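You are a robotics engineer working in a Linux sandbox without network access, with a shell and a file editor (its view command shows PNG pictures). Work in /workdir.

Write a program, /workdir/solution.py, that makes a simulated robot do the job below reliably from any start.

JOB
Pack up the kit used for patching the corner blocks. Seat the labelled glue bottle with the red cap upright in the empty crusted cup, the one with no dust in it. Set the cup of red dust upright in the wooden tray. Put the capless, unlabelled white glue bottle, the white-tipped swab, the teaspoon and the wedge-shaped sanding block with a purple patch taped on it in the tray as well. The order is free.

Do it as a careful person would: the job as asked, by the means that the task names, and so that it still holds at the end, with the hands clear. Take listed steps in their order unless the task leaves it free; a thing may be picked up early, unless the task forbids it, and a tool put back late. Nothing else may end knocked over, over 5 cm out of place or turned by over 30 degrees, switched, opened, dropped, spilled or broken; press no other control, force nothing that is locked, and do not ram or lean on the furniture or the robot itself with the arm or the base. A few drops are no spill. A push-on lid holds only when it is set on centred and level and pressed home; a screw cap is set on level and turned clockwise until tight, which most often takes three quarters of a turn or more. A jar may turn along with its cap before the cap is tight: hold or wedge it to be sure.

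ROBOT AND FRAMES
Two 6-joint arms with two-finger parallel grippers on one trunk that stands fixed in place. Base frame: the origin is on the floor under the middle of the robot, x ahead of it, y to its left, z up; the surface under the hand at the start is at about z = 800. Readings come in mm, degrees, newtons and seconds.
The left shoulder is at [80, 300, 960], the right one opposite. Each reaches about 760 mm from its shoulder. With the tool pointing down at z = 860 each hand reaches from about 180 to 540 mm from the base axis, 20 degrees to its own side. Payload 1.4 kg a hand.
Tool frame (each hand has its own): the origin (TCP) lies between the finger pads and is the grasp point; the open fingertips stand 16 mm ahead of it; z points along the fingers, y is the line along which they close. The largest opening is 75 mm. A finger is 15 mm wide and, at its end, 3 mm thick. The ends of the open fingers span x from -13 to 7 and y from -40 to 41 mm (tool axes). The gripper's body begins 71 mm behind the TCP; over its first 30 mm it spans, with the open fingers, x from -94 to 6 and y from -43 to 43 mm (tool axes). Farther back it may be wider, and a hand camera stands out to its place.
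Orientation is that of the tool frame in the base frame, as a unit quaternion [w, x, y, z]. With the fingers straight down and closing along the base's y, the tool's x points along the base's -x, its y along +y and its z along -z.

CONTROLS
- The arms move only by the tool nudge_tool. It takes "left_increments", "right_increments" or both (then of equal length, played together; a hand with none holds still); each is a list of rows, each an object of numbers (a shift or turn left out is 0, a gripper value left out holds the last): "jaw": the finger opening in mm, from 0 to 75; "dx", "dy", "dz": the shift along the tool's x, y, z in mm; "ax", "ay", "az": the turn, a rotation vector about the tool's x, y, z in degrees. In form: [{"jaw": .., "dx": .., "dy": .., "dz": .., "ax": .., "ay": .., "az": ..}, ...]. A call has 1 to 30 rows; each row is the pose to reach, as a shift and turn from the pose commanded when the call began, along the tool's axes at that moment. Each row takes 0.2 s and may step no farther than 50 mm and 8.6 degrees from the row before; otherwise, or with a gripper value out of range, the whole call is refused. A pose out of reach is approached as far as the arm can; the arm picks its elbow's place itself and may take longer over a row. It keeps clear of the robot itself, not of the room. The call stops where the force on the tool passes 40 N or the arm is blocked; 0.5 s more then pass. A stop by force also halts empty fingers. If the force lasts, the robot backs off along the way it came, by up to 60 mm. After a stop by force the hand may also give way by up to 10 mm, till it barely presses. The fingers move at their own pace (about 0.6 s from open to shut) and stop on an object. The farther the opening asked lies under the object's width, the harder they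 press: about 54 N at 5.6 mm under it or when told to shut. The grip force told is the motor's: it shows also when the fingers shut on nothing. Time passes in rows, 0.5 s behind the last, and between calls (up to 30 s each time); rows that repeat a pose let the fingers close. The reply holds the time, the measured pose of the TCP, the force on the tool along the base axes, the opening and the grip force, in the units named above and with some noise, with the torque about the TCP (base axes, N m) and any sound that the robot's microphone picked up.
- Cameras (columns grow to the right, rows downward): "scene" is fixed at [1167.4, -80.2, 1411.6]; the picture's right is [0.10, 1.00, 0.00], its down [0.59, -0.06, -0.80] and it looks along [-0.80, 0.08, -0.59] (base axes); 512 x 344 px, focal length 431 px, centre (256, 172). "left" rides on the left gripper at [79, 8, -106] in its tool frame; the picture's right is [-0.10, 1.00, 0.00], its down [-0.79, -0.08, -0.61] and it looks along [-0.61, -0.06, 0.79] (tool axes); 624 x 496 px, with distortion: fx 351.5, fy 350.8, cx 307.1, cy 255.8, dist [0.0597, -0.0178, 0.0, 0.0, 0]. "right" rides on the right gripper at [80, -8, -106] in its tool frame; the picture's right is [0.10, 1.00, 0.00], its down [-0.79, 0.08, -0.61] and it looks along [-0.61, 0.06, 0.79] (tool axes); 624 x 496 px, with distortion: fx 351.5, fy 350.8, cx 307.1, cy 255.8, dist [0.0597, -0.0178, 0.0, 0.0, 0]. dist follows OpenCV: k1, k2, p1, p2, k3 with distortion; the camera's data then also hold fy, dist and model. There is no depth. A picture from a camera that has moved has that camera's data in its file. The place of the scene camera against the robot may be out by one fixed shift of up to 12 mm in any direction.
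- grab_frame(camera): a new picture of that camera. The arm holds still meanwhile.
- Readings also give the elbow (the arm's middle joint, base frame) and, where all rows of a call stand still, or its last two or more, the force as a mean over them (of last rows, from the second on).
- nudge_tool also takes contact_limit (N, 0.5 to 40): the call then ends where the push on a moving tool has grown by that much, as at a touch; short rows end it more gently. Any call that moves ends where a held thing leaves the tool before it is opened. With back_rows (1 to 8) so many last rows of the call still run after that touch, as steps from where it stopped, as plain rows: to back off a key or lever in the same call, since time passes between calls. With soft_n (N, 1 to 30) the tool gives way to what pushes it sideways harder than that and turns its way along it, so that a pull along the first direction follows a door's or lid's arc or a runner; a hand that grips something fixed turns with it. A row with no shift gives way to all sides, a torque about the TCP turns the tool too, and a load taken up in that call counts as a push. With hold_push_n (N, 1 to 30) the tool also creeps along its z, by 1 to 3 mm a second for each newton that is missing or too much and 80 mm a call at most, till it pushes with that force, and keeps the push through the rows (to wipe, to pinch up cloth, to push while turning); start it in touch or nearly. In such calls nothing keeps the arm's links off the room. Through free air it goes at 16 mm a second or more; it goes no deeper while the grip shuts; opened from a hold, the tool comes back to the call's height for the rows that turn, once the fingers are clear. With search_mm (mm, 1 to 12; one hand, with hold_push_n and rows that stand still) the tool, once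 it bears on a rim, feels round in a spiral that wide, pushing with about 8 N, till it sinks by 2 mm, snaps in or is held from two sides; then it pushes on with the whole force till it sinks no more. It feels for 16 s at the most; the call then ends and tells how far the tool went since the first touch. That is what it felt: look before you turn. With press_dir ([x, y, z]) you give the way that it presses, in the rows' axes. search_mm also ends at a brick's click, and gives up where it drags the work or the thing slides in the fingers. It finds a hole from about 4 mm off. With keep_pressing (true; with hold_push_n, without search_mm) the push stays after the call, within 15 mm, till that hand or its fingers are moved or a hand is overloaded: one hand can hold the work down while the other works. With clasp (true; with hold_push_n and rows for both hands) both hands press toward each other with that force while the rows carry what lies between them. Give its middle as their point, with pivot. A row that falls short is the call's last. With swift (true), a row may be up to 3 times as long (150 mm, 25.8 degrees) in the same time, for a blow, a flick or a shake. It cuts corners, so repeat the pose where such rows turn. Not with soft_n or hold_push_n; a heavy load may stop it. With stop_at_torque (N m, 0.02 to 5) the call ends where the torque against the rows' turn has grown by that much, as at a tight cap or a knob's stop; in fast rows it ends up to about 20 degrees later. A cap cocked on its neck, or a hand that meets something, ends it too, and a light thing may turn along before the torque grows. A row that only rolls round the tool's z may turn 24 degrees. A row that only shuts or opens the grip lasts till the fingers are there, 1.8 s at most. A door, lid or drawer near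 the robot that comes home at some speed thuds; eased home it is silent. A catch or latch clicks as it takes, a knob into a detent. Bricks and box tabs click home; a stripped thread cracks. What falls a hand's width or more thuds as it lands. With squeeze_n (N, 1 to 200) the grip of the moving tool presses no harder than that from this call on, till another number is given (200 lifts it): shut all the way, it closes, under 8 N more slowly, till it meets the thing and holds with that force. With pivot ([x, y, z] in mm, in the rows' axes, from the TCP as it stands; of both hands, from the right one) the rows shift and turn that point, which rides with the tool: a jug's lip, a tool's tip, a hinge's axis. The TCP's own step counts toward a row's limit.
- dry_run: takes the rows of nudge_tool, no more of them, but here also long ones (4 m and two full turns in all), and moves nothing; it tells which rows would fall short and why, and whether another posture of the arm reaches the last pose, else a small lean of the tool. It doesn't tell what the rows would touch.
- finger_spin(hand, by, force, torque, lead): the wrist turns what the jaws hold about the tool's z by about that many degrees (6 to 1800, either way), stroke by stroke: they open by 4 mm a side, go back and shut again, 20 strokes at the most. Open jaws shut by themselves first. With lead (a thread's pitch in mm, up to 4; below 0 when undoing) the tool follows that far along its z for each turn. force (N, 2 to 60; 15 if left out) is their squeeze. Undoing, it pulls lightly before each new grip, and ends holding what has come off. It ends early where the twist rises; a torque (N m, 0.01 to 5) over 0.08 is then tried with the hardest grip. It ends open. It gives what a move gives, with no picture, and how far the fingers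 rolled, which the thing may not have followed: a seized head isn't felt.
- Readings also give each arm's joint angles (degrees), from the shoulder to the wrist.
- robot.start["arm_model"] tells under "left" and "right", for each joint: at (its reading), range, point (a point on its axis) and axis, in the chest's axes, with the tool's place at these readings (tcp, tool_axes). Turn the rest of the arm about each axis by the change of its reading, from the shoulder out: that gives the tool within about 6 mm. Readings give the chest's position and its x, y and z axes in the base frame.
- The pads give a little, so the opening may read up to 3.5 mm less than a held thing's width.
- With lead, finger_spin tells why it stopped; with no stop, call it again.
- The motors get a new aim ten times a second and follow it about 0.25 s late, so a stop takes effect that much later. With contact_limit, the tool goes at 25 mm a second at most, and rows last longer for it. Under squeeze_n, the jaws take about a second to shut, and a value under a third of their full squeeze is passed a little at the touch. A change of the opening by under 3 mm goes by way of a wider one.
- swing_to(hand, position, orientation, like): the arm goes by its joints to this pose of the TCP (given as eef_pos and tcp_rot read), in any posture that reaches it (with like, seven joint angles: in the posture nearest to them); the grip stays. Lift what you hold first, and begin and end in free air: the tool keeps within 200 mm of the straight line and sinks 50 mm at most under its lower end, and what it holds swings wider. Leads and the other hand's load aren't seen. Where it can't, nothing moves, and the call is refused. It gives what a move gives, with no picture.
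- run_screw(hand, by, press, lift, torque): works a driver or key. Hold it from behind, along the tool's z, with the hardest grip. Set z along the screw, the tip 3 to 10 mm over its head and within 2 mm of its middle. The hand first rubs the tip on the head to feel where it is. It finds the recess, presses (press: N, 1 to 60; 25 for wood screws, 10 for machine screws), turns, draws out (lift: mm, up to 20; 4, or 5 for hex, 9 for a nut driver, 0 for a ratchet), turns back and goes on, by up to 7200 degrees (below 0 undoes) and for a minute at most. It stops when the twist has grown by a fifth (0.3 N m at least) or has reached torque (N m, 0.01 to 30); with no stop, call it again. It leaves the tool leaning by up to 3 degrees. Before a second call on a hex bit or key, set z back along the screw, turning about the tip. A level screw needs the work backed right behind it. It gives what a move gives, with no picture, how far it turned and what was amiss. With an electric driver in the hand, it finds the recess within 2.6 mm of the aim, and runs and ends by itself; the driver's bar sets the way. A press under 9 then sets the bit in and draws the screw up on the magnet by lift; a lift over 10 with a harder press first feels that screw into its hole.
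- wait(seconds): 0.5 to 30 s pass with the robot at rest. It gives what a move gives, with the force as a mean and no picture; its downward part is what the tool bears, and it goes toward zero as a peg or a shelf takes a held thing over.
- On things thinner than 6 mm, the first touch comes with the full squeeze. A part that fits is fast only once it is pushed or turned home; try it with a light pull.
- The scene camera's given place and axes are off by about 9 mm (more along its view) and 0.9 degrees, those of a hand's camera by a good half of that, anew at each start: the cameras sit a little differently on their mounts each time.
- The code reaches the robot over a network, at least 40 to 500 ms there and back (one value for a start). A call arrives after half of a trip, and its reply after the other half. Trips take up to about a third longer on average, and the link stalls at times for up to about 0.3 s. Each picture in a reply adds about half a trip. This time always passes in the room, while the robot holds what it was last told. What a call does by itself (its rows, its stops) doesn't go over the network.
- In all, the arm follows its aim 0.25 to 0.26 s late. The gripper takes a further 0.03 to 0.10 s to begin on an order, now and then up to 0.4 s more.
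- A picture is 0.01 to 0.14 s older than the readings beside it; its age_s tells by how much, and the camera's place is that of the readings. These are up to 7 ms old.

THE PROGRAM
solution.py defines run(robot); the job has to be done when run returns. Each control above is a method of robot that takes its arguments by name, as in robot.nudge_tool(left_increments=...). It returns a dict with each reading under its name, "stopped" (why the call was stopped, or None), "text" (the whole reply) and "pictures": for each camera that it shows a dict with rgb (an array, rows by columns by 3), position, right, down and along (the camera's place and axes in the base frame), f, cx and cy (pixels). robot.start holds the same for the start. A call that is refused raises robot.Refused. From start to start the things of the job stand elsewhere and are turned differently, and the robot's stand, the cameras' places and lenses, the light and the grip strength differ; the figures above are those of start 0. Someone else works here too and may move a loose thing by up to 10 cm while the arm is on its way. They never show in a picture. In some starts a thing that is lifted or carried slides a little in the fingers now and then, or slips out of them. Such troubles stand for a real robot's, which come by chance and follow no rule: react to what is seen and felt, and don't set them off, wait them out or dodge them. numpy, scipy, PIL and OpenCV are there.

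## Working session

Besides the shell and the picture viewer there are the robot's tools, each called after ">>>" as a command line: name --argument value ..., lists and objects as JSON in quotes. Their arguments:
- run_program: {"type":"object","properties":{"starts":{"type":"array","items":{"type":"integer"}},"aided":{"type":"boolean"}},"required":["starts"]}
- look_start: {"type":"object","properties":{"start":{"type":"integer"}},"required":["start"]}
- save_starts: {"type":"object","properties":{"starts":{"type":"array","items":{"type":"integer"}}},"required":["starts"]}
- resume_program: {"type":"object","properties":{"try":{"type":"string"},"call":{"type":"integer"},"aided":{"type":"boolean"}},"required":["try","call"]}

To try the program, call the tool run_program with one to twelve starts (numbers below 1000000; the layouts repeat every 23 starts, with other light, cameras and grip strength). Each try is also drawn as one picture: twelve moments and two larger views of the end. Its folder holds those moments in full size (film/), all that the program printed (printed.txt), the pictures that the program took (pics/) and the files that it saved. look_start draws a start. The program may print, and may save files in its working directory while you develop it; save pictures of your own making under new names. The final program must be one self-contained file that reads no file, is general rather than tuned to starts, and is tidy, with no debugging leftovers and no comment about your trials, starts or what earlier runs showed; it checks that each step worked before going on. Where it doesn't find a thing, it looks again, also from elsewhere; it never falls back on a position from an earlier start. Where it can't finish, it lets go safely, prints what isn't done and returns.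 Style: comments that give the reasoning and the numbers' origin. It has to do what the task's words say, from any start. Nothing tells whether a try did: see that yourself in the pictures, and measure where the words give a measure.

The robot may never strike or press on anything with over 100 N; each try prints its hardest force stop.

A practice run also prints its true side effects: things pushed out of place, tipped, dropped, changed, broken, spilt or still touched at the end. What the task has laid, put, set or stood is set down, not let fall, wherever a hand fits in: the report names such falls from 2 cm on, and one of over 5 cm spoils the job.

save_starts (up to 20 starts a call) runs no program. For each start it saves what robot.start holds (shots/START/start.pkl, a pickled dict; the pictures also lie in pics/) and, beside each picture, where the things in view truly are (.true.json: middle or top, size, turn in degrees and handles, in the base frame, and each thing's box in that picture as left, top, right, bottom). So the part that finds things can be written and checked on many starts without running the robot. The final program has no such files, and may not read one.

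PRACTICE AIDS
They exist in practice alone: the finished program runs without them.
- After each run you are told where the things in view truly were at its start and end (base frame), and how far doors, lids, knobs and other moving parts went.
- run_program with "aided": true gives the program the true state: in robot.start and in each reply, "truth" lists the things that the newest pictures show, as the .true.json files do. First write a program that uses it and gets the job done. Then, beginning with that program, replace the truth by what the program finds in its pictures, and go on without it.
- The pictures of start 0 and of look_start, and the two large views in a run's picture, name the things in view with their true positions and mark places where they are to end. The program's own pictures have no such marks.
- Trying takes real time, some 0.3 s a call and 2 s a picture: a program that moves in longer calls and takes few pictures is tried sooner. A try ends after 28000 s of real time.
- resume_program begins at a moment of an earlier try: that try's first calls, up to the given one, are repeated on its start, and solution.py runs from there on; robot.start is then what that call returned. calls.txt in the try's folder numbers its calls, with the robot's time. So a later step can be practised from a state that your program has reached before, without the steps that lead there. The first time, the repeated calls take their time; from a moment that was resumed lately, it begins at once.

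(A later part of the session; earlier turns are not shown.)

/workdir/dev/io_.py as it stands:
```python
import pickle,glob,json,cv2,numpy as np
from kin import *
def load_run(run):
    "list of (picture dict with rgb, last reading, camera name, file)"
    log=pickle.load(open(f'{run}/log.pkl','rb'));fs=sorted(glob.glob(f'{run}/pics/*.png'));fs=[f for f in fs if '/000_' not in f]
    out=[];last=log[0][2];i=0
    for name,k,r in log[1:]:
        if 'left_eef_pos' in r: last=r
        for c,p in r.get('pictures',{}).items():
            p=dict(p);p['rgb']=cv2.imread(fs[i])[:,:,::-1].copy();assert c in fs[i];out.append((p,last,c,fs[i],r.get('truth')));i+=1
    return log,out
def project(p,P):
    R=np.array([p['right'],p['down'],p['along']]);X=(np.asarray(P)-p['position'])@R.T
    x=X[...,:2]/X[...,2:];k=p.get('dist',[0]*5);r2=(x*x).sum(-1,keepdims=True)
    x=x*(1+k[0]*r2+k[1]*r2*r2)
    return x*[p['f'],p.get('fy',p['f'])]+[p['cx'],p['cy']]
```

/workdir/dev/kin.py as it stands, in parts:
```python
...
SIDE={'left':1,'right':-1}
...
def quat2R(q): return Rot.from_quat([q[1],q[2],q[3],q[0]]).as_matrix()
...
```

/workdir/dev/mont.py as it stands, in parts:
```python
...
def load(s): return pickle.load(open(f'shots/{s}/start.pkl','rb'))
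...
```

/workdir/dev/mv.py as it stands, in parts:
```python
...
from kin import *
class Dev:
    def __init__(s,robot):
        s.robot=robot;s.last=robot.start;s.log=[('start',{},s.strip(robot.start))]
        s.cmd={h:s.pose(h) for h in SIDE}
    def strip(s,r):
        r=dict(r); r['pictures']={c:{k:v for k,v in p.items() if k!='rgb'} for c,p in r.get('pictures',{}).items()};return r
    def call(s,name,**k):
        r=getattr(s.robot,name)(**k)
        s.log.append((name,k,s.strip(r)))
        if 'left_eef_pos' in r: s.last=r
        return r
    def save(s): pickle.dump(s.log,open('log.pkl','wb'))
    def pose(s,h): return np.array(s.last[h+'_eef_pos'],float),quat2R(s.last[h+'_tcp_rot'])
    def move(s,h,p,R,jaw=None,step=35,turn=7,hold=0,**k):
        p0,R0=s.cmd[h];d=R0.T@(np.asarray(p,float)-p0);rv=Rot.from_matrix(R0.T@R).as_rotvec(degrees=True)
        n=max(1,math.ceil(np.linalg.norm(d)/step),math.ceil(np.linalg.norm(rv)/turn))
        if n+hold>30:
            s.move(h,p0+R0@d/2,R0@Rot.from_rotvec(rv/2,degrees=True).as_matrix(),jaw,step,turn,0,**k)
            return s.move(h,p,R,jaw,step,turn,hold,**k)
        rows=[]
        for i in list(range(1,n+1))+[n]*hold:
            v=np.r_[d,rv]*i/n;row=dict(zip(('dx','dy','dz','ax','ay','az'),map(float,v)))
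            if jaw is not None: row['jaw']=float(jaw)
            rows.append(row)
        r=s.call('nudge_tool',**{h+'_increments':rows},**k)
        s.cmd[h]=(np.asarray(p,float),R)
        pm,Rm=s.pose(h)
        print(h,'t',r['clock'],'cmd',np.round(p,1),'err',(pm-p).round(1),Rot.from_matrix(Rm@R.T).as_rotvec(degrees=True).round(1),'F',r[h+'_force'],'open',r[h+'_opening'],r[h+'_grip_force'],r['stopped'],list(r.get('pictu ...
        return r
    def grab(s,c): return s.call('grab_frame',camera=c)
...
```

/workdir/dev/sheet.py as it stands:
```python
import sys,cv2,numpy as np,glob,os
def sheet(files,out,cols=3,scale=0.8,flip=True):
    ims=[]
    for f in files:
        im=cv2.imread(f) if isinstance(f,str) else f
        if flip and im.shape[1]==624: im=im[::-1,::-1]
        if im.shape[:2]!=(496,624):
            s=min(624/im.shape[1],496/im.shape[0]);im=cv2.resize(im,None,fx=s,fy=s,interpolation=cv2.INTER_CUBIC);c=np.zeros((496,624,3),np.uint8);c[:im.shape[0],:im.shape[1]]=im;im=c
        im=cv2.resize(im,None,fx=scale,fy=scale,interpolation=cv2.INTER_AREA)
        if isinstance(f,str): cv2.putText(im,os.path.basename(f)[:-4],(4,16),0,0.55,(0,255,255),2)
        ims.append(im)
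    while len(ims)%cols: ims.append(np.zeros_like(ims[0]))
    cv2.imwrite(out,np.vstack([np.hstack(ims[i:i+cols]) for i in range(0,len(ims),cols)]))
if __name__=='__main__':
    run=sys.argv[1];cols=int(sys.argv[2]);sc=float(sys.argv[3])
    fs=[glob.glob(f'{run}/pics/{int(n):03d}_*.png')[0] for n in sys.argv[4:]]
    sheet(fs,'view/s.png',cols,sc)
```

>>> run_program --starts '[21,3,14,11]' --aided true

```text
start 21: the program ran to its end; ended at 53 s after 48 calls; force stops 0; side effects: none; picture: runs/006_start21/film.png
truly, at the start (base frame, mm): labelled thin-glue bottle middle [514.0, -280.0, 852.0], turned -176.0 degrees; taped sanding block middle [498.0, 322.0, 818.0], turned -75.0 degrees; wooden tray top [420.0, 20.0, 808.0], turned -92.0 degrees; red dust cup middle [558.0, 183.0, 832.0], turned 166.0 degrees; bare thin-glue bottle middle [412.0, 229.0, 852.0], turned 171.0 degrees; teaspoon middle [412.0, -277.0, 807.0], turned -36.0 degrees; glue swab middle [422.0, -151.0, 804.0], turned 23.0 degrees; wooden tray middle [420.0, 20.0, 825.0], turned -90.0 degrees; nozzle cap middle [514.0, -280.0, 895.0], turned -176.0 degrees; corner block middle [738.0, 256.0, 819.0], turned -142.0 degrees; corner block middle [762.0, 289.0, 819.0], turned 171.0 degrees; sander hose middle [698.0, -581.0, 821.0]; corner block middle [735.0, 137.0, 822.0], turned 75.0 degrees; corner block middle [767.0, 177.0, 826.0], turned 127.0 degrees; corner block middle [798.0, 255.0, 822.0], turned -102.0 degrees; bottle cup middle [590.0, -80.0, 831.0], turned -90.0 degrees
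truly, at the end (base frame, mm): labelled thin-glue bottle middle [514.0, -280.0, 852.0], turned -176.0 degrees; bottle cup top [590.0, -82.0, 803.0], turned -90.0 degrees; taped sanding block middle [498.0, 322.0, 818.0], turned -75.0 degrees; wooden tray top [420.0, 20.0, 808.0], turned -92.0 degrees; red dust cup middle [558.0, 183.0, 832.0], turned 166.0 degrees; bare thin-glue bottle middle [412.0, 229.0, 852.0], turned 171.0 degrees; teaspoon middle [412.0, -277.0, 807.0], turned -36.0 degrees; glue swab middle [422.0, -151.0, 804.0], turned 23.0 degrees; wooden tray middle [420.0, 20.0, 825.0], turned -90.0 degrees; bottle cup middle [590.0, -80.0, 831.0], turned -90.0 degrees; nozzle cap middle [514.0, -280.0, 895.0], turned -176.0 degrees; corner block middle [735.0, 137.0, 822.0], turned 75.0 degrees; corner block middle [779.0, 99.0, 826.0], turned -48.0 degrees; corner block middle [767.0, 177.0, 826.0], turned 127.0 degrees; corner block middle [738.0, 256.0, 819.0], turned -142.0 degrees; sander lever middle [777.0, -126.0, 909.0], turned to -0.0 degrees (shut 0.0, open 9.0)
truly, parts that move: sander lever turns from 0 (shut) to 9 (open) degrees: -0 at the start, -0 to -0 on the way, -0 at the end; sander pad turns from 0 (shut) to 360 (open) degrees: 0 at the start, 0 to 0 on the way, 0 at the end
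8, -0.8, -3.9] open 75.1 0.1 None []
right t 10.2 cmd [ 397.5 -290.8  940. ] err [ 1.4 -1.   4.1] [ 0.  -0.6 -0.7] F [0.4, -0.2, 2.6] open 75.1 0.0 None []
right t 12.8 cmd [ 402.9 -144.9  940. ] err [ 2.5 -2.2  2. ] [ 0.2 -0.3 -0.1] F [-0.3, -0.1, -0.1] open 75.1 0.1 None []
right t 14.9 cmd [ 403.5 -158.6  990. ] err [ 2.  -2.1 -4.2] [-0.5  0.9 -0.6] F [-0.3, -0.6, -0.7] open 0.0 43.0 None []
right t 16.7 cmd [ 424.1 -284.   960. ] err [ 1.2 -2.4 -1.3] [-0.1  0.6 -0.2] F [7.8, -0.7, 1.8] open 75.1 0.0 None []
right t 18.5 cmd [ 464.  -282.2  940. ] err [ 0.7 -2.5 -1.3] [-0.2  0.3 -0. ] F [6.8, -0.7, 0.7] open 75.1 0.1 None []
right t 19.6 cmd [ 494.  -280.9  935. ] err [-1.1 -2.2  1.9] [-0.1  0.2 -0.2] F [-3.8, -1.2, 1.5] open 75.1 0.0 None []
right t 21.5 cmd [ 479.2 -126.   970. ] err [-3.8 -1.   2.8] [-0.1 -0.3 -0. ] F [-6.2, -3.4, -3.5] open 75.1 0.1 None []
right t 23.0 cmd [543.8 -99.2 950. ] err [-1.8 -1.5  5.9] [ 0.1 -0.3 -0.1] F [-4.9, -2.1, -0.3] open 75.1 0.1 None []
right t 25.1 cmd [ 375.2  -19.9 1000. ] err [ 1.9 -3.   1.7] [-0.  -0.4 -0.1] F [-7.3, -7.1, -5.3] open 75.1 0.0 None []
right t 27.4 cmd [418.2  -9.9 950. ] err [ 0.3 -1.4  2.8] [ 0.3 -0.  -0.6] F [-5.7, -5.5, -2.0] open 75.1 0.0 None []
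right t 30.5 cmd [ 400 -200 1000] err [ 1.6 -0.2 -0.6] [-0.1  0.2  0.2] F [4.4, 1.9, 2.7] open 75.1 0.0 None []
right t 32.7 cmd [ 300 -430 1020] err [-4.   0.4 -2.4] [-0.2 -0.1 -0.3] F [-2.1, 2.9, -4.1] open 75.1 0.0 None []
left t 34.9 cmd [323.8 246.8 990. ] err [-3.5  2.9  1.3] [ 0.2 -0.1  0.3] F [-5.0, 2.0, -3.4] open 75.1 0.1 None []
left t 36.3 cmd [372.8 236.9 940. ] err [-1.   1.9  3.2] [-0.1 -0.4  0.3] F [-1.9, 0.3, 0.9] open 75.1 0.1 None []
left t 37.8 cmd [418.1 318.  970. ] err [-3.5 -1.7 -1.7] [ 0.  -0.4 -0.3] F [-7.4, -0.2, -3.5] open 75.1 0.1 None []
left t 40.3 cmd [479.9 298.1 940. ] err [-0.1  0.   2.4] [ 0.5 -0.4 -0.9] F [-9.6, -1.5, -1.5] open 75.1 0.2 None []
left t 44.3 cmd [477.6 344.  940. ] err [ 0.7  0.8 -3.1] [-0.2  0.6  0.6] F [8.2, 1.5, 2.1] open 75.1 0.2 None []
left t 46.4 cmd [412.  217.3 990. ] err [ 0.6  1.2 -1.3] [-0.1  0.5 -0.2] F [2.4, 0.4, 0.6] open 75.1 0.1 None []
left t 47.9 cmd [499.6 196.7 950. ] err [-4.2  0.9  0.2] [-0.2  0.2 -0.1] F [-5.8, 0.6, -1.0] open 75.1 0.0 None []
left t 49.9 cmd [ 372.6   56.8 1000. ] err [-0.6  1.7  2.2] [-0.  -0.3 -0.1] F [-4.5, 4.8, -3.8] open 75.1 0.1 None []
left t 52.2 cmd [416.3  49.8 950. ] err [0.8 1.8 6.9] [-0.4 -0.3  0.7] F [-0.2, 0.2, 2.2] open 75.1 0.0 None []

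start 3: the program ran to its end; ended at 50 s after 48 calls; force stops 0; side effects: none; picture: runs/006_start3/film.png
truly, at the start (base frame, mm): labelled thin-glue bottle middle [626.0, -174.0, 852.0], turned 149.0 degrees; taped sanding block middle [551.0, 256.0, 818.0], turned -82.0 degrees; wooden tray top [470.0, 20.0, 808.0], turned -92.0 degrees; red dust cup middle [639.0, 121.0, 832.0], turned -87.0 degrees; bare thin-glue bottle middle [428.0, 317.0, 852.0], turned 179.0 degrees; teaspoon middle [534.0, -348.0, 807.0], turned -150.0 degrees; glue swab middle [426.0, -186.0, 803.0], turned 176.0 degrees; nozzle cap middle [626.0, -174.0, 895.0], turned 149.0 degrees; wooden tray middle [470.0, 20.0, 825.0], turned -90.0 degrees; bottle cup middle [640.0, -80.0, 831.0], turned -90.0 degrees; corner block middle [785.0, 137.0, 822.0], turned 75.0 degrees; corner block middle [817.0, 177.0, 826.0], turned 127.0 degrees
truly, at the end (base frame, mm): labelled thin-glue bottle middle [626.0, -174.0, 852.0], turned 149.0 degrees; taped sanding block middle [551.0, 256.0, 818.0], turned -82.0 degrees; wooden tray top [470.0, 20.0, 808.0], turned -92.0 degrees; red dust cup middle [639.0, 121.0, 832.0], turned -87.0 degrees; bare thin-glue bottle middle [428.0, 317.0, 852.0], turned 179.0 degrees; teaspoon middle [534.0, -348.0, 807.0], turned -150.0 degrees; glue swab middle [426.0, -186.0, 803.0], turned 176.0 degrees; wooden tray middle [470.0, 20.0, 825.0], turned -90.0 degrees; bottle cup middle [640.0, -80.0, 831.0], turned -90.0 degrees; nozzle cap middle [626.0, -174.0, 895.0], turned 149.0 degrees; sander lever middle [827.0, -126.0, 909.0], turned to -0.0 degrees (shut 0.0, open 9.0); air sander middle [809.0, -140.0, 861.0],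 turned -142.0 degrees; sander pad middle [847.0, -110.0, 811.0], turned to 0.0 degrees (shut 0.0, open 360.0)
truly, parts that move: sander lever turns from 0 (shut) to 9 (open) degrees: -0 at the start, -0 to -0 on the way, -0 at the end; sander pad turns from 0 (shut) to 360 (open) degrees: 0 at the start, 0 to 0 on the way, 0 at the end
.3 -0.3] F [-12.0, 0.7, -5.2] open 75.0 0.1 None []
right t 9.7 cmd [ 517.5 -359.2  940. ] err [-1.9 -0.8  2.5] [ 0.1 -0.1 -0.6] F [-11.5, -0.2, -3.9] open 75.0 0.1 None []
right t 12.3 cmd [ 407.5 -178.3  940. ] err [ 0.7 -1.1 -4. ] [-0.5  0.6  0.3] F [5.4, 1.2, 0.2] open 75.0 0.2 None []
right t 14.3 cmd [ 406.9 -191.9  990. ] err [ 0.3 -2.2 -5.3] [-0.3  0.8 -0.5] F [5.5, 0.3, 1.0] open 0.0 36.4 None []
right t 15.9 cmd [ 538.2 -193.6  960. ] err [-2.3  0.9  3.5] [-0.1 -0.4  0.3] F [-12.8, -3.8, -5.2] open 74.8 0.0 None []
right t 17.4 cmd [ 577.2 -184.9  940. ] err [-1.2  1.2 -5.7] [-0.   0.8  0.1] F [3.6, 0.5, 0.9] open 74.8 0.0 None []
right t 18.4 cmd [ 606.5 -178.3  935. ] err [-3.4  0.4  3.6] [0.1 0.2 0.2] F [-9.4, -1.5, -1.0] open 74.8 0.1 None []
right t 20.1 cmd [ 527.8 -122.6  970. ] err [-0.9 -2.1  3.7] [ 0.2 -0.4 -0.1] F [0.7, -0.9, -0.3] open 74.8 0.1 None []
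right t 21.5 cmd [593.3 -97.7 950. ] err [-0.8 -1.6  8.5] [ 0.4 -0.9 -0.1] F [-0.3, -0.5, 2.1] open 74.8 0.0 None []
right t 23.4 cmd [ 422.7  -16.9 1000. ] err [0.4 0.  3.2] [ 0.3 -0.9  0.3] F [4.2, 2.1, 2.0] open 74.8 0.1 None []
right t 25.8 cmd [466.3  -9.8 950. ] err [-0.2 -0.9  4. ] [ 0.5 -0.3 -0.3] F [-7.5, -6.8, -1.7] open 74.8 0.1 None []
right t 28.6 cmd [ 400 -200 1000] err [ 0.6  1.8 -2.1] [-0.2  0.2  0.6] F [5.6, 2.2, 2.5] open 74.8 0.0 None []
right t 30.8 cmd [ 300 -430 1020] err [-0.4  0.2  0.1] [-0.4 -0.1 -0. ] F [-3.4, 3.7, -4.2] open 74.8 0.0 None []
left t 32.4 cmd [338.1 312.8 990. ] err [-0.5  1.9 -0.3] [ 0.1 -0.3  0.6] F [-4.7, 1.2, -2.3] open 75.0 0.0 None []
left t 33.8 cmd [388.  315.2 940. ] err [0.4 0.9 4.4] [-0.  -0.3  0.1] F [1.0, 0.4, 2.5] open 75.0 0.2 None []
left t 35.3 cmd [471.3 263.1 970. ] err [-0.3 -0.3  1.3] [-0.1 -0.5  0.1] F [-9.9, 1.9, -4.1] open 75.0 0.2 None []
left t 37.8 cmd [529.7 234.8 940. ] err [-0.3 -0.9  2.4] [ 0.3 -0.8 -0.5] F [-14.2, 0.3, -4.2] open 75.0 0.0 None []
left t 41.6 cmd [533.8 280.6 940. ] err [-1.6  2.1 -6. ] [-0.1  1.3  0.6] F [8.2, 0.1, 1.6] open 75.0 0.1 None []
left t 43.7 cmd [495.7 165.3 990. ] err [ 0.6  1.1 -4. ] [ 0.2  0.9 -0.5] F [6.4, -1.7, 1.4] open 75.0 0.1 None []
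left t 45.1 cmd [581.7 138.7 950. ] err [-3.6  1.5  1.7] [ 0.   0.1 -0.1] F [-11.6, 4.1, -3.7] open 75.0 0.1 None []
left t 47.4 cmd [ 420.5   53.8 1000. ] err [ 0.7  1.3 -4.8] [ 0.1  0.4 -0.2] F [-7.7, 4.4, -5.6] open 75.0 0.1 None []
left t 49.5 cmd [464.4  49.5 950. ] err [0.3 1.2 5.8] [-0.4 -0.3  0.7] F [4.3, -2.1, 2.6] open 75.0 0.0 None []

start 14: the program ran to its end; ended at 46 s after 48 calls; force stops 0; side effects: none; picture: runs/006_start14/film.png
truly, at the start (base frame, mm): labelled thin-glue bottle middle [561.0, -74.0, 852.0], turned 67.0 degrees; bottle cup top [640.0, -32.0, 803.0], turned -90.0 degrees; taped sanding block middle [620.0, 289.0, 818.0], turned -8.0 degrees; wooden tray top [470.0, 70.0, 808.0], turned -92.0 degrees; red dust cup middle [612.0, 194.0, 832.0], turned 166.0 degrees; bare thin-glue bottle middle [430.0, 309.0, 852.0], turned 2.0 degrees; teaspoon middle [416.0, -211.0, 807.0], turned -120.0 degrees; glue swab middle [466.0, -120.0, 804.0], turned 0.0 degrees; wooden tray middle [470.0, 70.0, 825.0], turned -90.0 degrees; nozzle cap middle [561.0, -74.0, 895.0], turned 67.0 degrees; bottle cup middle [640.0, -30.0, 831.0], turned -90.0 degrees; corner block middle [788.0, 306.0, 819.0], turned -142.0 degrees; corner block middle [785.0, 187.0, 822.0], turned 75.0 degrees; sander hose middle [748.0, -531.0, 821.0]; corner block middle [812.0, 339.0, 819.0], turned 171.0 degrees; corner block middle [817.0, 227.0, 826.0], turned 127.0 degrees
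truly, at the end (base frame, mm): labelled thin-glue bottle middle [561.0, -74.0, 852.0], turned 67.0 degrees; bottle cup top [640.0, -32.0, 803.0], turned -90.0 degrees; taped sanding block middle [620.0, 289.0, 818.0], turned -8.0 degrees; wooden tray top [470.0, 70.0, 808.0], turned -92.0 degrees; red dust cup middle [612.0, 194.0, 832.0], turned 166.0 degrees; bare thin-glue bottle middle [430.0, 309.0, 852.0], turned 2.0 degrees; teaspoon middle [416.0, -211.0, 807.0], turned -120.0 degrees; glue swab middle [466.0, -120.0, 804.0], turned 0.0 degrees; wooden tray middle [470.0, 70.0, 825.0], turned -90.0 degrees; nozzle cap middle [561.0, -74.0, 895.0], turned 67.0 degrees; bottle cup middle [640.0, -30.0, 831.0], turned -90.0 degrees; corner block middle [785.0, 187.0, 822.0], turned 75.0 degrees; corner block middle [829.0, 149.0, 826.0], turned -48.0 degrees; corner block middle [817.0, 227.0, 826.0], turned 127.0 degrees; sander lever middle [827.0, -76.0, 909.0], turned to -0.0 degrees (shut 0.0, open 9.0); corner block middle [788.0, 306.0, 819.0], turned -142.0 degrees
truly, parts that move: sander lever turns from 0 (shut) to 9 (open) degrees: -0 at the start, -0 to -0 on the way, -0 at the end; sander pad turns from 0 (shut) to 360 (open) degrees: 0 at the start, 0 to 0 on the way, 0 at the end
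r [ 0.  -1.6  0.4] [ 0.  -0.3 -0.8] F [-1.8, -0.1, -1.4] open 74.9 0.0 None []
right t 9.1 cmd [ 404.3 -227.2  940. ] err [1.4 0.5 4.8] [ 0.3 -0.8 -0.5] F [0.0, -0.9, 2.9] open 74.9 0.0 None []
right t 11.9 cmd [ 446.8 -114.5  940. ] err [-1.3 -1.6  2.4] [ 0.2 -0.1  0.2] F [-11.0, -5.5, -2.6] open 74.9 0.1 None []
right t 13.8 cmd [ 447.7 -128.1  990. ] err [ 0.7 -2.1 -6.4] [-0.5  1.  -0.8] F [1.9, -0.2, -0.8] open 0.0 44.4 None []
right t 14.8 cmd [ 479. -111.  960.] err [ 0.  -2.2  8.9] [ 0.3 -0.9 -0.4] F [-0.5, 0.4, 1.6] open 74.9 0.1 None []
right t 16.2 cmd [515.4 -94.6 940. ] err [ 1.1 -1.  -6.2] [-0.5  0.7 -0.4] F [7.0, 3.1, 0.4] open 74.9 0.1 None []
right t 17.2 cmd [542.8 -82.2 935. ] err [-0.6 -1.5  4.4] [ 0.1 -0.2 -0.3] F [1.2, 0.5, 1.7] open 74.9 0.0 None []
right t 18.4 cmd [531.2 -80.6 970. ] err [-0.8 -1.8  1.8] [ 0.2 -0.4 -0.2] F [-7.3, -4.4, -4.5] open 74.9 0.2 None []
right t 19.7 cmd [594.7 -51.1 950. ] err [ 1.3 -1.3  7.4] [ 0.4 -0.8 -0.2] F [2.6, 0.2, 2.0] open 74.9 0.0 None []
right t 21.5 cmd [ 425.5   29.8 1000. ] err [ 0.1 -0.7 -1.4] [-0.   0.2  0. ] F [1.8, 1.2, 0.2] open 74.9 0.0 None []
right t 23.6 cmd [468.5  40.  950. ] err [ 1.8 -0.   7.8] [ 0.8 -0.4 -0.6] F [2.3, 1.3, 3.0] open 74.9 0.1 None []
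right t 26.4 cmd [ 400 -200 1000] err [ 2.4  1.4 -1. ] [-0.6 -0.3  0.4] F [3.0, 0.9, 0.5] open 74.9 0.0 None []
right t 28.6 cmd [ 300 -430 1020] err [-1.1 -0.7 -0.4] [-0.2 -0.  -0. ] F [1.1, 1.0, 0.1] open 74.9 0.1 None []
left t 30.2 cmd [340.  306.8 990. ] err [-1.7  1.4  0.4] [ 0.1 -0.2 -0. ] F [-3.6, 0.6, -2.7] open 74.9 0.0 None []
left t 31.4 cmd [390. 308. 940.] err [0.3 0.3 5.8] [ 0.1 -0.4 -0. ] F [-0.3, 0.4, 1.8] open 74.9 0.1 None []
left t 33.1 cmd [540.  290.6 970. ] err [0.4 2.2 4.2] [ 0.  -0.6  0.2] F [-4.7, 1.4, -1.8] open 74.9 0.1 None []
left t 35.5 cmd [600.3 266.4 940. ] err [-0.3 -2.1  5.9] [ 0.  -0.6 -0.8] F [-9.4, -1.0, -1.7] open 74.9 0.1 None []
left t 39.1 cmd [601.2 312.4 940. ] err [2.2 0.3 0.9] [-0.4 -0.7  0.5] F [-11.8, 0.2, -4.2] open 74.9 0.1 None []
left t 41.0 cmd [464.7 222.3 990. ] err [-1.7  3.3 -8.3] [ 0.3  1.3 -0. ] F [-2.8, 1.7, -4.1] open 74.9 0.0 None []
left t 42.3 cmd [553.1 205.3 950. ] err [-2.7  2.3  2.7] [ 0.1  0.4 -0.1] F [1.8, -1.4, 0.0] open 74.9 0.0 None []
left t 44.1 cmd [ 417.7   99.4 1000. ] err [0.1 2.  1.8] [-0.2 -0.4 -0.3] F [-6.3, 3.3, -3.6] open 74.9 0.1 None []
left t 46.2 cmd [461.9  98.9 950. ] err [0.3 1.1 5.5] [-0.4 -0.3  0.4] F [-0.2, 0.5, 2.4] open 74.9 0.1 None []

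start 11: the program ran to its end; ended at 56 s after 48 calls; force stops 0; side effects: none; picture: runs/006_start11/film.png
truly, at the start (base frame, mm): labelled thin-glue bottle middle [570.0, -232.0, 852.0], turned 156.0 degrees; bottle cup top [640.0, -82.0, 803.0], turned -90.0 degrees; taped sanding block middle [608.0, 277.0, 818.0], turned -131.0 degrees; wooden tray top [470.0, 20.0, 808.0], turned -92.0 degrees; red dust cup middle [670.0, 51.0, 832.0], turned 139.0 degrees; bare thin-glue bottle middle [469.0, 255.0, 852.0], turned -29.0 degrees; teaspoon middle [443.0, -159.0, 807.0], turned -135.0 degrees; glue swab middle [423.0, -272.0, 803.0], turned -178.0 degrees; nozzle cap middle [570.0, -232.0, 895.0], turned 156.0 degrees; wooden tray middle [470.0, 20.0, 825.0], turned -90.0 degrees; bottle cup middle [640.0, -80.0, 831.0], turned -90.0 degrees; corner block middle [788.0, 256.0, 819.0], turned -142.0 degrees; corner block middle [785.0, 137.0, 822.0], turned 75.0 degrees; corner block middle [817.0, 177.0, 826.0], turned 127.0 degrees
truly, at the end (base frame, mm): labelled thin-glue bottle middle [570.0, -232.0, 852.0], turned 156.0 degrees; taped sanding block middle [608.0, 277.0, 818.0], turned -131.0 degrees; wooden tray top [470.0, 20.0, 808.0], turned -92.0 degrees; red dust cup middle [670.0, 51.0, 832.0], turned 139.0 degrees; bare thin-glue bottle middle [469.0, 255.0, 852.0], turned -29.0 degrees; teaspoon middle [443.0, -159.0, 807.0], turned -135.0 degrees; glue swab middle [423.0, -272.0, 803.0], turned -178.0 degrees; wooden tray middle [470.0, 20.0, 825.0], turned -90.0 degrees; bottle cup middle [640.0, -80.0, 831.0], turned -90.0 degrees; nozzle cap middle [570.0, -232.0, 895.0], turned 156.0 degrees; corner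 block middle [785.0, 137.0, 822.0], turned 75.0 degrees; corner block middle [829.0, 99.0, 826.0], turned -48.0 degrees; corner block middle [817.0, 177.0, 826.0], turned 127.0 degrees; sander lever middle [827.0, -126.0, 909.0], turned to -0.0 degrees (shut 0.0, open 9.0); corner block middle [788.0, 256.0, 819.0], turned -142.0 degrees; air sander middle [809.0, -140.0, 861.0], turned -142.0 degrees
truly, parts that move: sander lever turns from 0 (shut) to 9 (open) degrees: -0 at the start, -0 to -0 on the way, -0 at the end; sander pad turns from 0 (shut) to 360 (open) degrees: 0 at the start, 0 to 0 on the way, 0 at the end
 [-6.6, -2.6, -3.9] open 75.2 0.0 None []
right t 10.9 cmd [ 433.1 -176.4  940. ] err [-0.5 -1.5  4.7] [ 0.4 -0.3 -0.7] F [-0.4, -0.1, 0.6] open 75.2 0.0 None []
right t 14.8 cmd [ 406.7 -260.4  940. ] err [-0.1  0.3 -2.3] [0.  0.8 0.4] F [5.7, 0.2, 1.0] open 75.2 0.0 None []
right t 17.1 cmd [ 403.1 -273.5  990. ] err [ 1.1 -1.4 -2.7] [-0.1  0.6 -0.5] F [8.2, 0.3, 2.6] open 0.0 44.8 None []
right t 18.6 cmd [ 480.8 -243.9  960. ] err [-1.  -3.6  3. ] [ 0.1 -0.1 -0.5] F [-10.7, -0.5, -4.4] open 74.8 0.0 None []
right t 20.5 cmd [ 520.4 -238.6  940. ] err [ 0.9 -3.4 -4.4] [-0.   0.8 -0.3] F [8.4, 2.0, 0.9] open 74.8 0.0 None []
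right t 21.7 cmd [ 550.2 -234.6  935. ] err [-2.6 -3.3  1.1] [-0.   0.4 -0.4] F [-7.8, -0.8, -1.0] open 74.8 0.1 None []
right t 23.4 cmd [ 527.8 -122.6  970. ] err [-1.1 -1.4  3.1] [ 0.2 -0.8 -0.2] F [-8.8, -3.1, -4.4] open 74.8 0.2 None []
right t 25.1 cmd [593.3 -97.7 950. ] err [-0.5 -1.6  6.9] [ 0.2 -0.4 -0.4] F [-7.1, -2.5, 0.2] open 74.8 0.1 None []
right t 27.3 cmd [ 422.7  -16.9 1000. ] err [ 1.6 -1.7  4.1] [ 0.5 -0.7 -0. ] F [-1.7, -2.9, -0.9] open 74.8 0.1 None []
right t 29.6 cmd [466.3  -9.8 950. ] err [-1.6 -0.9  4. ] [ 0.4  0.1 -0.9] F [-8.1, -7.2, -3.3] open 74.8 0.2 None []
right t 32.6 cmd [ 400 -200 1000] err [ 2.4  1.2 -2.6] [-0.2  0.6  0.4] F [2.5, 0.8, 1.0] open 74.8 0.1 None []
right t 34.9 cmd [ 300 -430 1020] err [-0.2 -1.2 -1. ] [-0.1  0.1  0. ] F [-0.7, 1.7, -3.2] open 74.8 0.1 None []
left t 36.8 cmd [379.5 264.8 990. ] err [-1.9 -1.1  0.3] [ 0.2 -0.4  0.1] F [-9.1, 1.3, -4.2] open 75.2 0.1 None []
left t 38.4 cmd [429.2 259.4 940. ] err [ 1.3 -2.7  4.6] [ 0.1 -0.6  0. ] F [1.7, -0.4, 2.7] open 75.2 0.1 None []
left t 40.2 cmd [528.1 280.4 970. ] err [-1.3 -3.7  2.8] [ 0.1 -0.4 -0.2] F [-9.3, 0.3, -3.8] open 75.2 0.1 None []
left t 42.8 cmd [587.8 254.8 940. ] err [-0.6 -2.2  7.7] [-0.1 -0.8 -0.7] F [6.3, 0.2, 3.3] open 75.2 0.1 None []
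left t 46.7 cmd [589.7 300.8 940. ] err [-0.4 -0.4 -7.4] [-0.   0.9  0.5] F [10.9, -0.4, 2.7] open 75.2 0.0 None []
left t 48.9 cmd [531.1 107.7 990. ] err [ 1.5  0.  -3.9] [-0.1  0.5 -0.4] F [-6.6, 3.1, -3.1] open 75.2 0.1 None []
left t 50.5 cmd [614.4  73.7 950. ] err [-0.9  1.4  6.8] [-0.  -0.  -0.1] F [-5.8, 3.1, -0.6] open 75.2 0.0 None []
left t 52.9 cmd [ 420.5   53.8 1000. ] err [ 2.2  1.7 -5.9] [0.4 0.7 0.1] F [-6.9, 3.8, -4.5] open 75.2 0.0 None []
left t 55.3 cmd [464.4  49.5 950. ] err [-0.5  0.5  4.3] [-0.4 -0.3  0.7] F [-9.2, 7.1, -3.1] open 75.2 0.0 None []
```

```bash
cd /workdir; sed -i "s/^        print(h,'t',r\['clock'\]/        if s.verbose: print(h,'t',r['clock']/; s/^class Dev:/class Dev:\n    verbose=False/" dev/mv.py
cat > /tmp/a.py <<'E'
import sys; sys.path.insert(0,'dev')
from io_ import *
from sheet import sheet
log,pics=load_run('runs/006_start21')
T={t['name']:t for t in log[0][2]['truth'] if 'size' in t and 'centre' in t}
def crop(i,name,half):
    p=pics[i][0];c=project(p,np.array(T[name]['centre']));im=p['rgb'][:,:,::-1]
    M=np.array([[-1,0,0],[0,-1,0.]])*(200/half);M[:,2]=200-M[:,:2]@c
    return cv2.warpAffine(im,M,(400,400),flags=cv2.INTER_CUBIC)
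L=[(2,'teaspoon',120),(3,'glue swab',150),(6,'labelled thin-glue bottle',120),(9,'bottle cup',110),(11,'wooden tray',250),(13,'bare thin-glue bottle',130),(15,'taped sanding block',90),(16,'taped sanding block',90),(14,'taped sanding block',90),(18,'red dust cup',90),(17,'red dust cup',70),(20,'wooden tray',250)]
ims=[crop(*l) for l in L]
cv2.imwrite('view/s.png',np.vstack([np.hstack(ims[i:i+4]) for i in (0,4,8)]))
E
python3 /tmp/a.py
```

```text
(no output)
```

View /workdir/view/s.png

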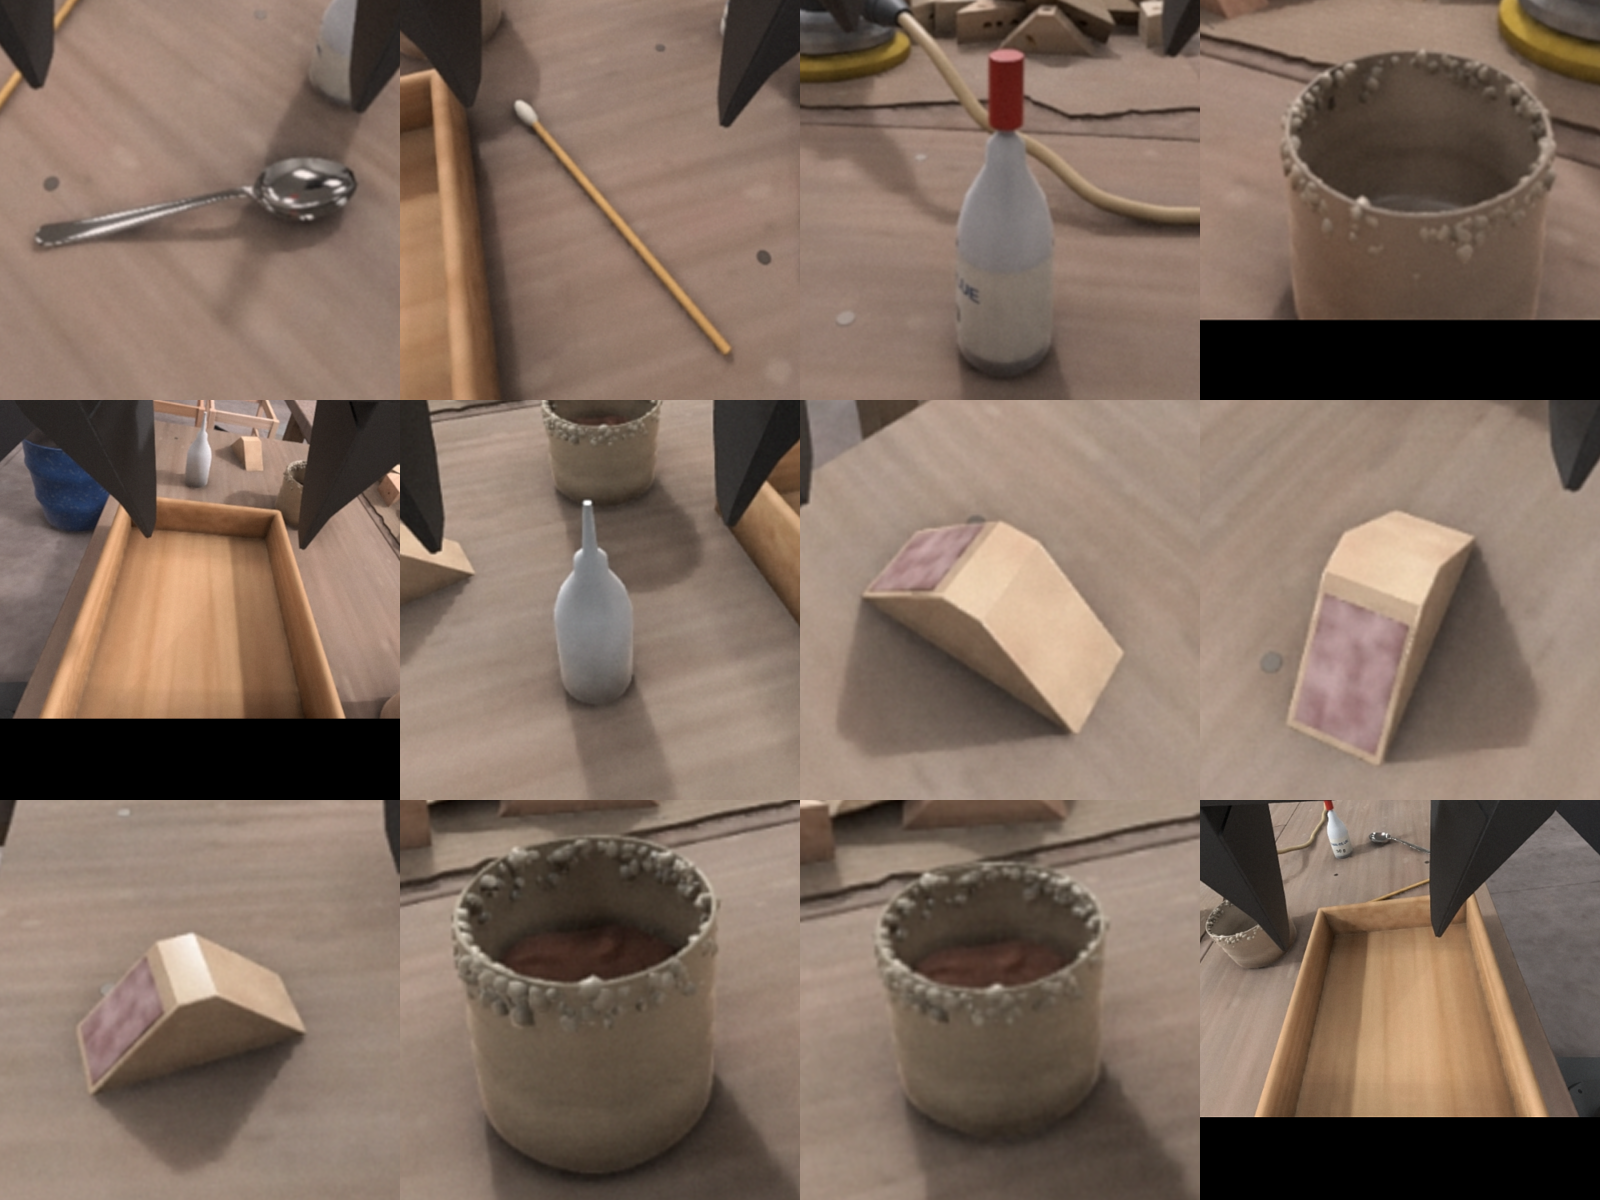

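```bash
cd /workdir; cat > /tmp/a.py <<'E'
import sys; sys.path.insert(0,'dev')
from io_ import *
for s in list(range(0,40,5)):
    d=pickle.load(open(f'shots/{s}/start.pkl','rb'))
    for h in SIDE:
        p=d['pictures'][h];R=quat2R(d[h+'_tcp_rot'])
        print(s,h,(R.T@(p['position']-d[h+'_eef_pos'])).round(1),(R.T@p['along']).round(3),p['f'],p['fy'],p['cx'],p['cy'],p['dist'],p['model'],p['rgb'].shape)
print({tuple(sorted(pickle.load(open(f'shots/{s}/start.pkl','rb'))['pictures']['scene'])) for s in range(40)})
print({(pickle.load(open(f'shots/{s}/start.pkl','rb'))['pictures']['left']['model']) for s in range(40)})
E
python3 /tmp/a.py
```

```text
0 left [  79.7    8.6 -105.6] [-0.61  -0.059  0.79 ] 351.5 350.8 307.1 255.8 [ 0.0597 -0.0178  0.      0.      0.    ] radial (496, 624, 3)
0 right [  80.2   -9.  -106.3] [-0.611  0.059  0.79 ] 351.5 350.8 307.1 255.8 [ 0.0597 -0.0178  0.      0.      0.    ] radial (496, 624, 3)
5 left [  80.     8.3 -106.1] [-0.608 -0.061  0.792] 351.5 350.8 307.1 255.8 [ 0.0597 -0.0178  0.      0.      0.    ] radial (496, 624, 3)
5 right [  79.2   -8.6 -106.3] [-0.609  0.058  0.791] 351.5 350.8 307.1 255.8 [ 0.0597 -0.0178  0.      0.      0.    ] radial (496, 624, 3)
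10 left [  77.6    8.1 -103.9] [-0.608 -0.061  0.791] 351.5 350.8 307.1 255.8 [ 0.0597 -0.0178  0.      0.      0.    ] radial (496, 624, 3)
10 right [  80.6   -7.8 -106.1] [-0.609  0.059  0.791] 351.5 350.8 307.1 255.8 [ 0.0597 -0.0178  0.      0.      0.    ] radial (496, 624, 3)
15 left [  80.2    8.7 -105.5] [-0.611 -0.061  0.79 ] 351.5 350.8 307.1 255.8 [ 0.0597 -0.0178  0.      0.      0.    ] radial (496, 624, 3)
15 right [  79.9   -8.9 -106.2] [-0.61   0.061  0.79 ] 351.5 350.8 307.1 255.8 [ 0.0597 -0.0178  0.      0.      0.    ] radial (496, 624, 3)
20 left [  80.2    8.6 -105.6] [-0.611 -0.06   0.79 ] 351.5 350.8 307.1 255.8 [ 0.0597 -0.0178  0.      0.      0.    ] radial (496, 624, 3)
20 right [  79.8   -9.  -106. ] [-0.609  0.061  0.791] 351.5 350.8 307.1 255.8 [ 0.0597 -0.0178  0.      0.      0.    ] radial (496, 624, 3)
25 left [  80.3    8.5 -105.9] [-0.61 -0.06  0.79] 351.5 350.8 307.1 255.8 [ 0.0597 -0.0178  0.      0.      0.    ] radial (496, 624, 3)
25 right [  80.5   -9.2 -105.6] [-0.61   0.059  0.79 ] 351.5 350.8 307.1 255.8 [ 0.0597 -0.0178  0.      0.      0.    ] radial (496, 624, 3)
30 left [  79.4    6.9 -105.9] [-0.61  -0.058  0.79 ] 351.5 350.8 307.1 255.8 [ 0.0597 -0.0178  0.      0.      0.    ] radial (496, 624, 3)
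30 right [  79.3   -6.8 -106.2] [-0.61  0.06  0.79] 351.5 350.8 307.1 255.8 [ 0.0597 -0.0178  0.      0.      0.    ] radial (496, 624, 3)
35 left [  78.6    8.3 -105.6] [-0.609 -0.059  0.791] 351.5 350.8 307.1 255.8 [ 0.0597 -0.0178  0.      0.      0.    ] radial (496, 624, 3)
35 right [  81.    -7.4 -106.2] [-0.609  0.059  0.791] 351.5 350.8 307.1 255.8 [ 0.0597 -0.0178  0.      0.      0.    ] radial (496, 624, 3)
{('age_s', 'along', 'cx', 'cy', 'down', 'f', 'position', 'rgb', 'right')}
{'radial'}
```

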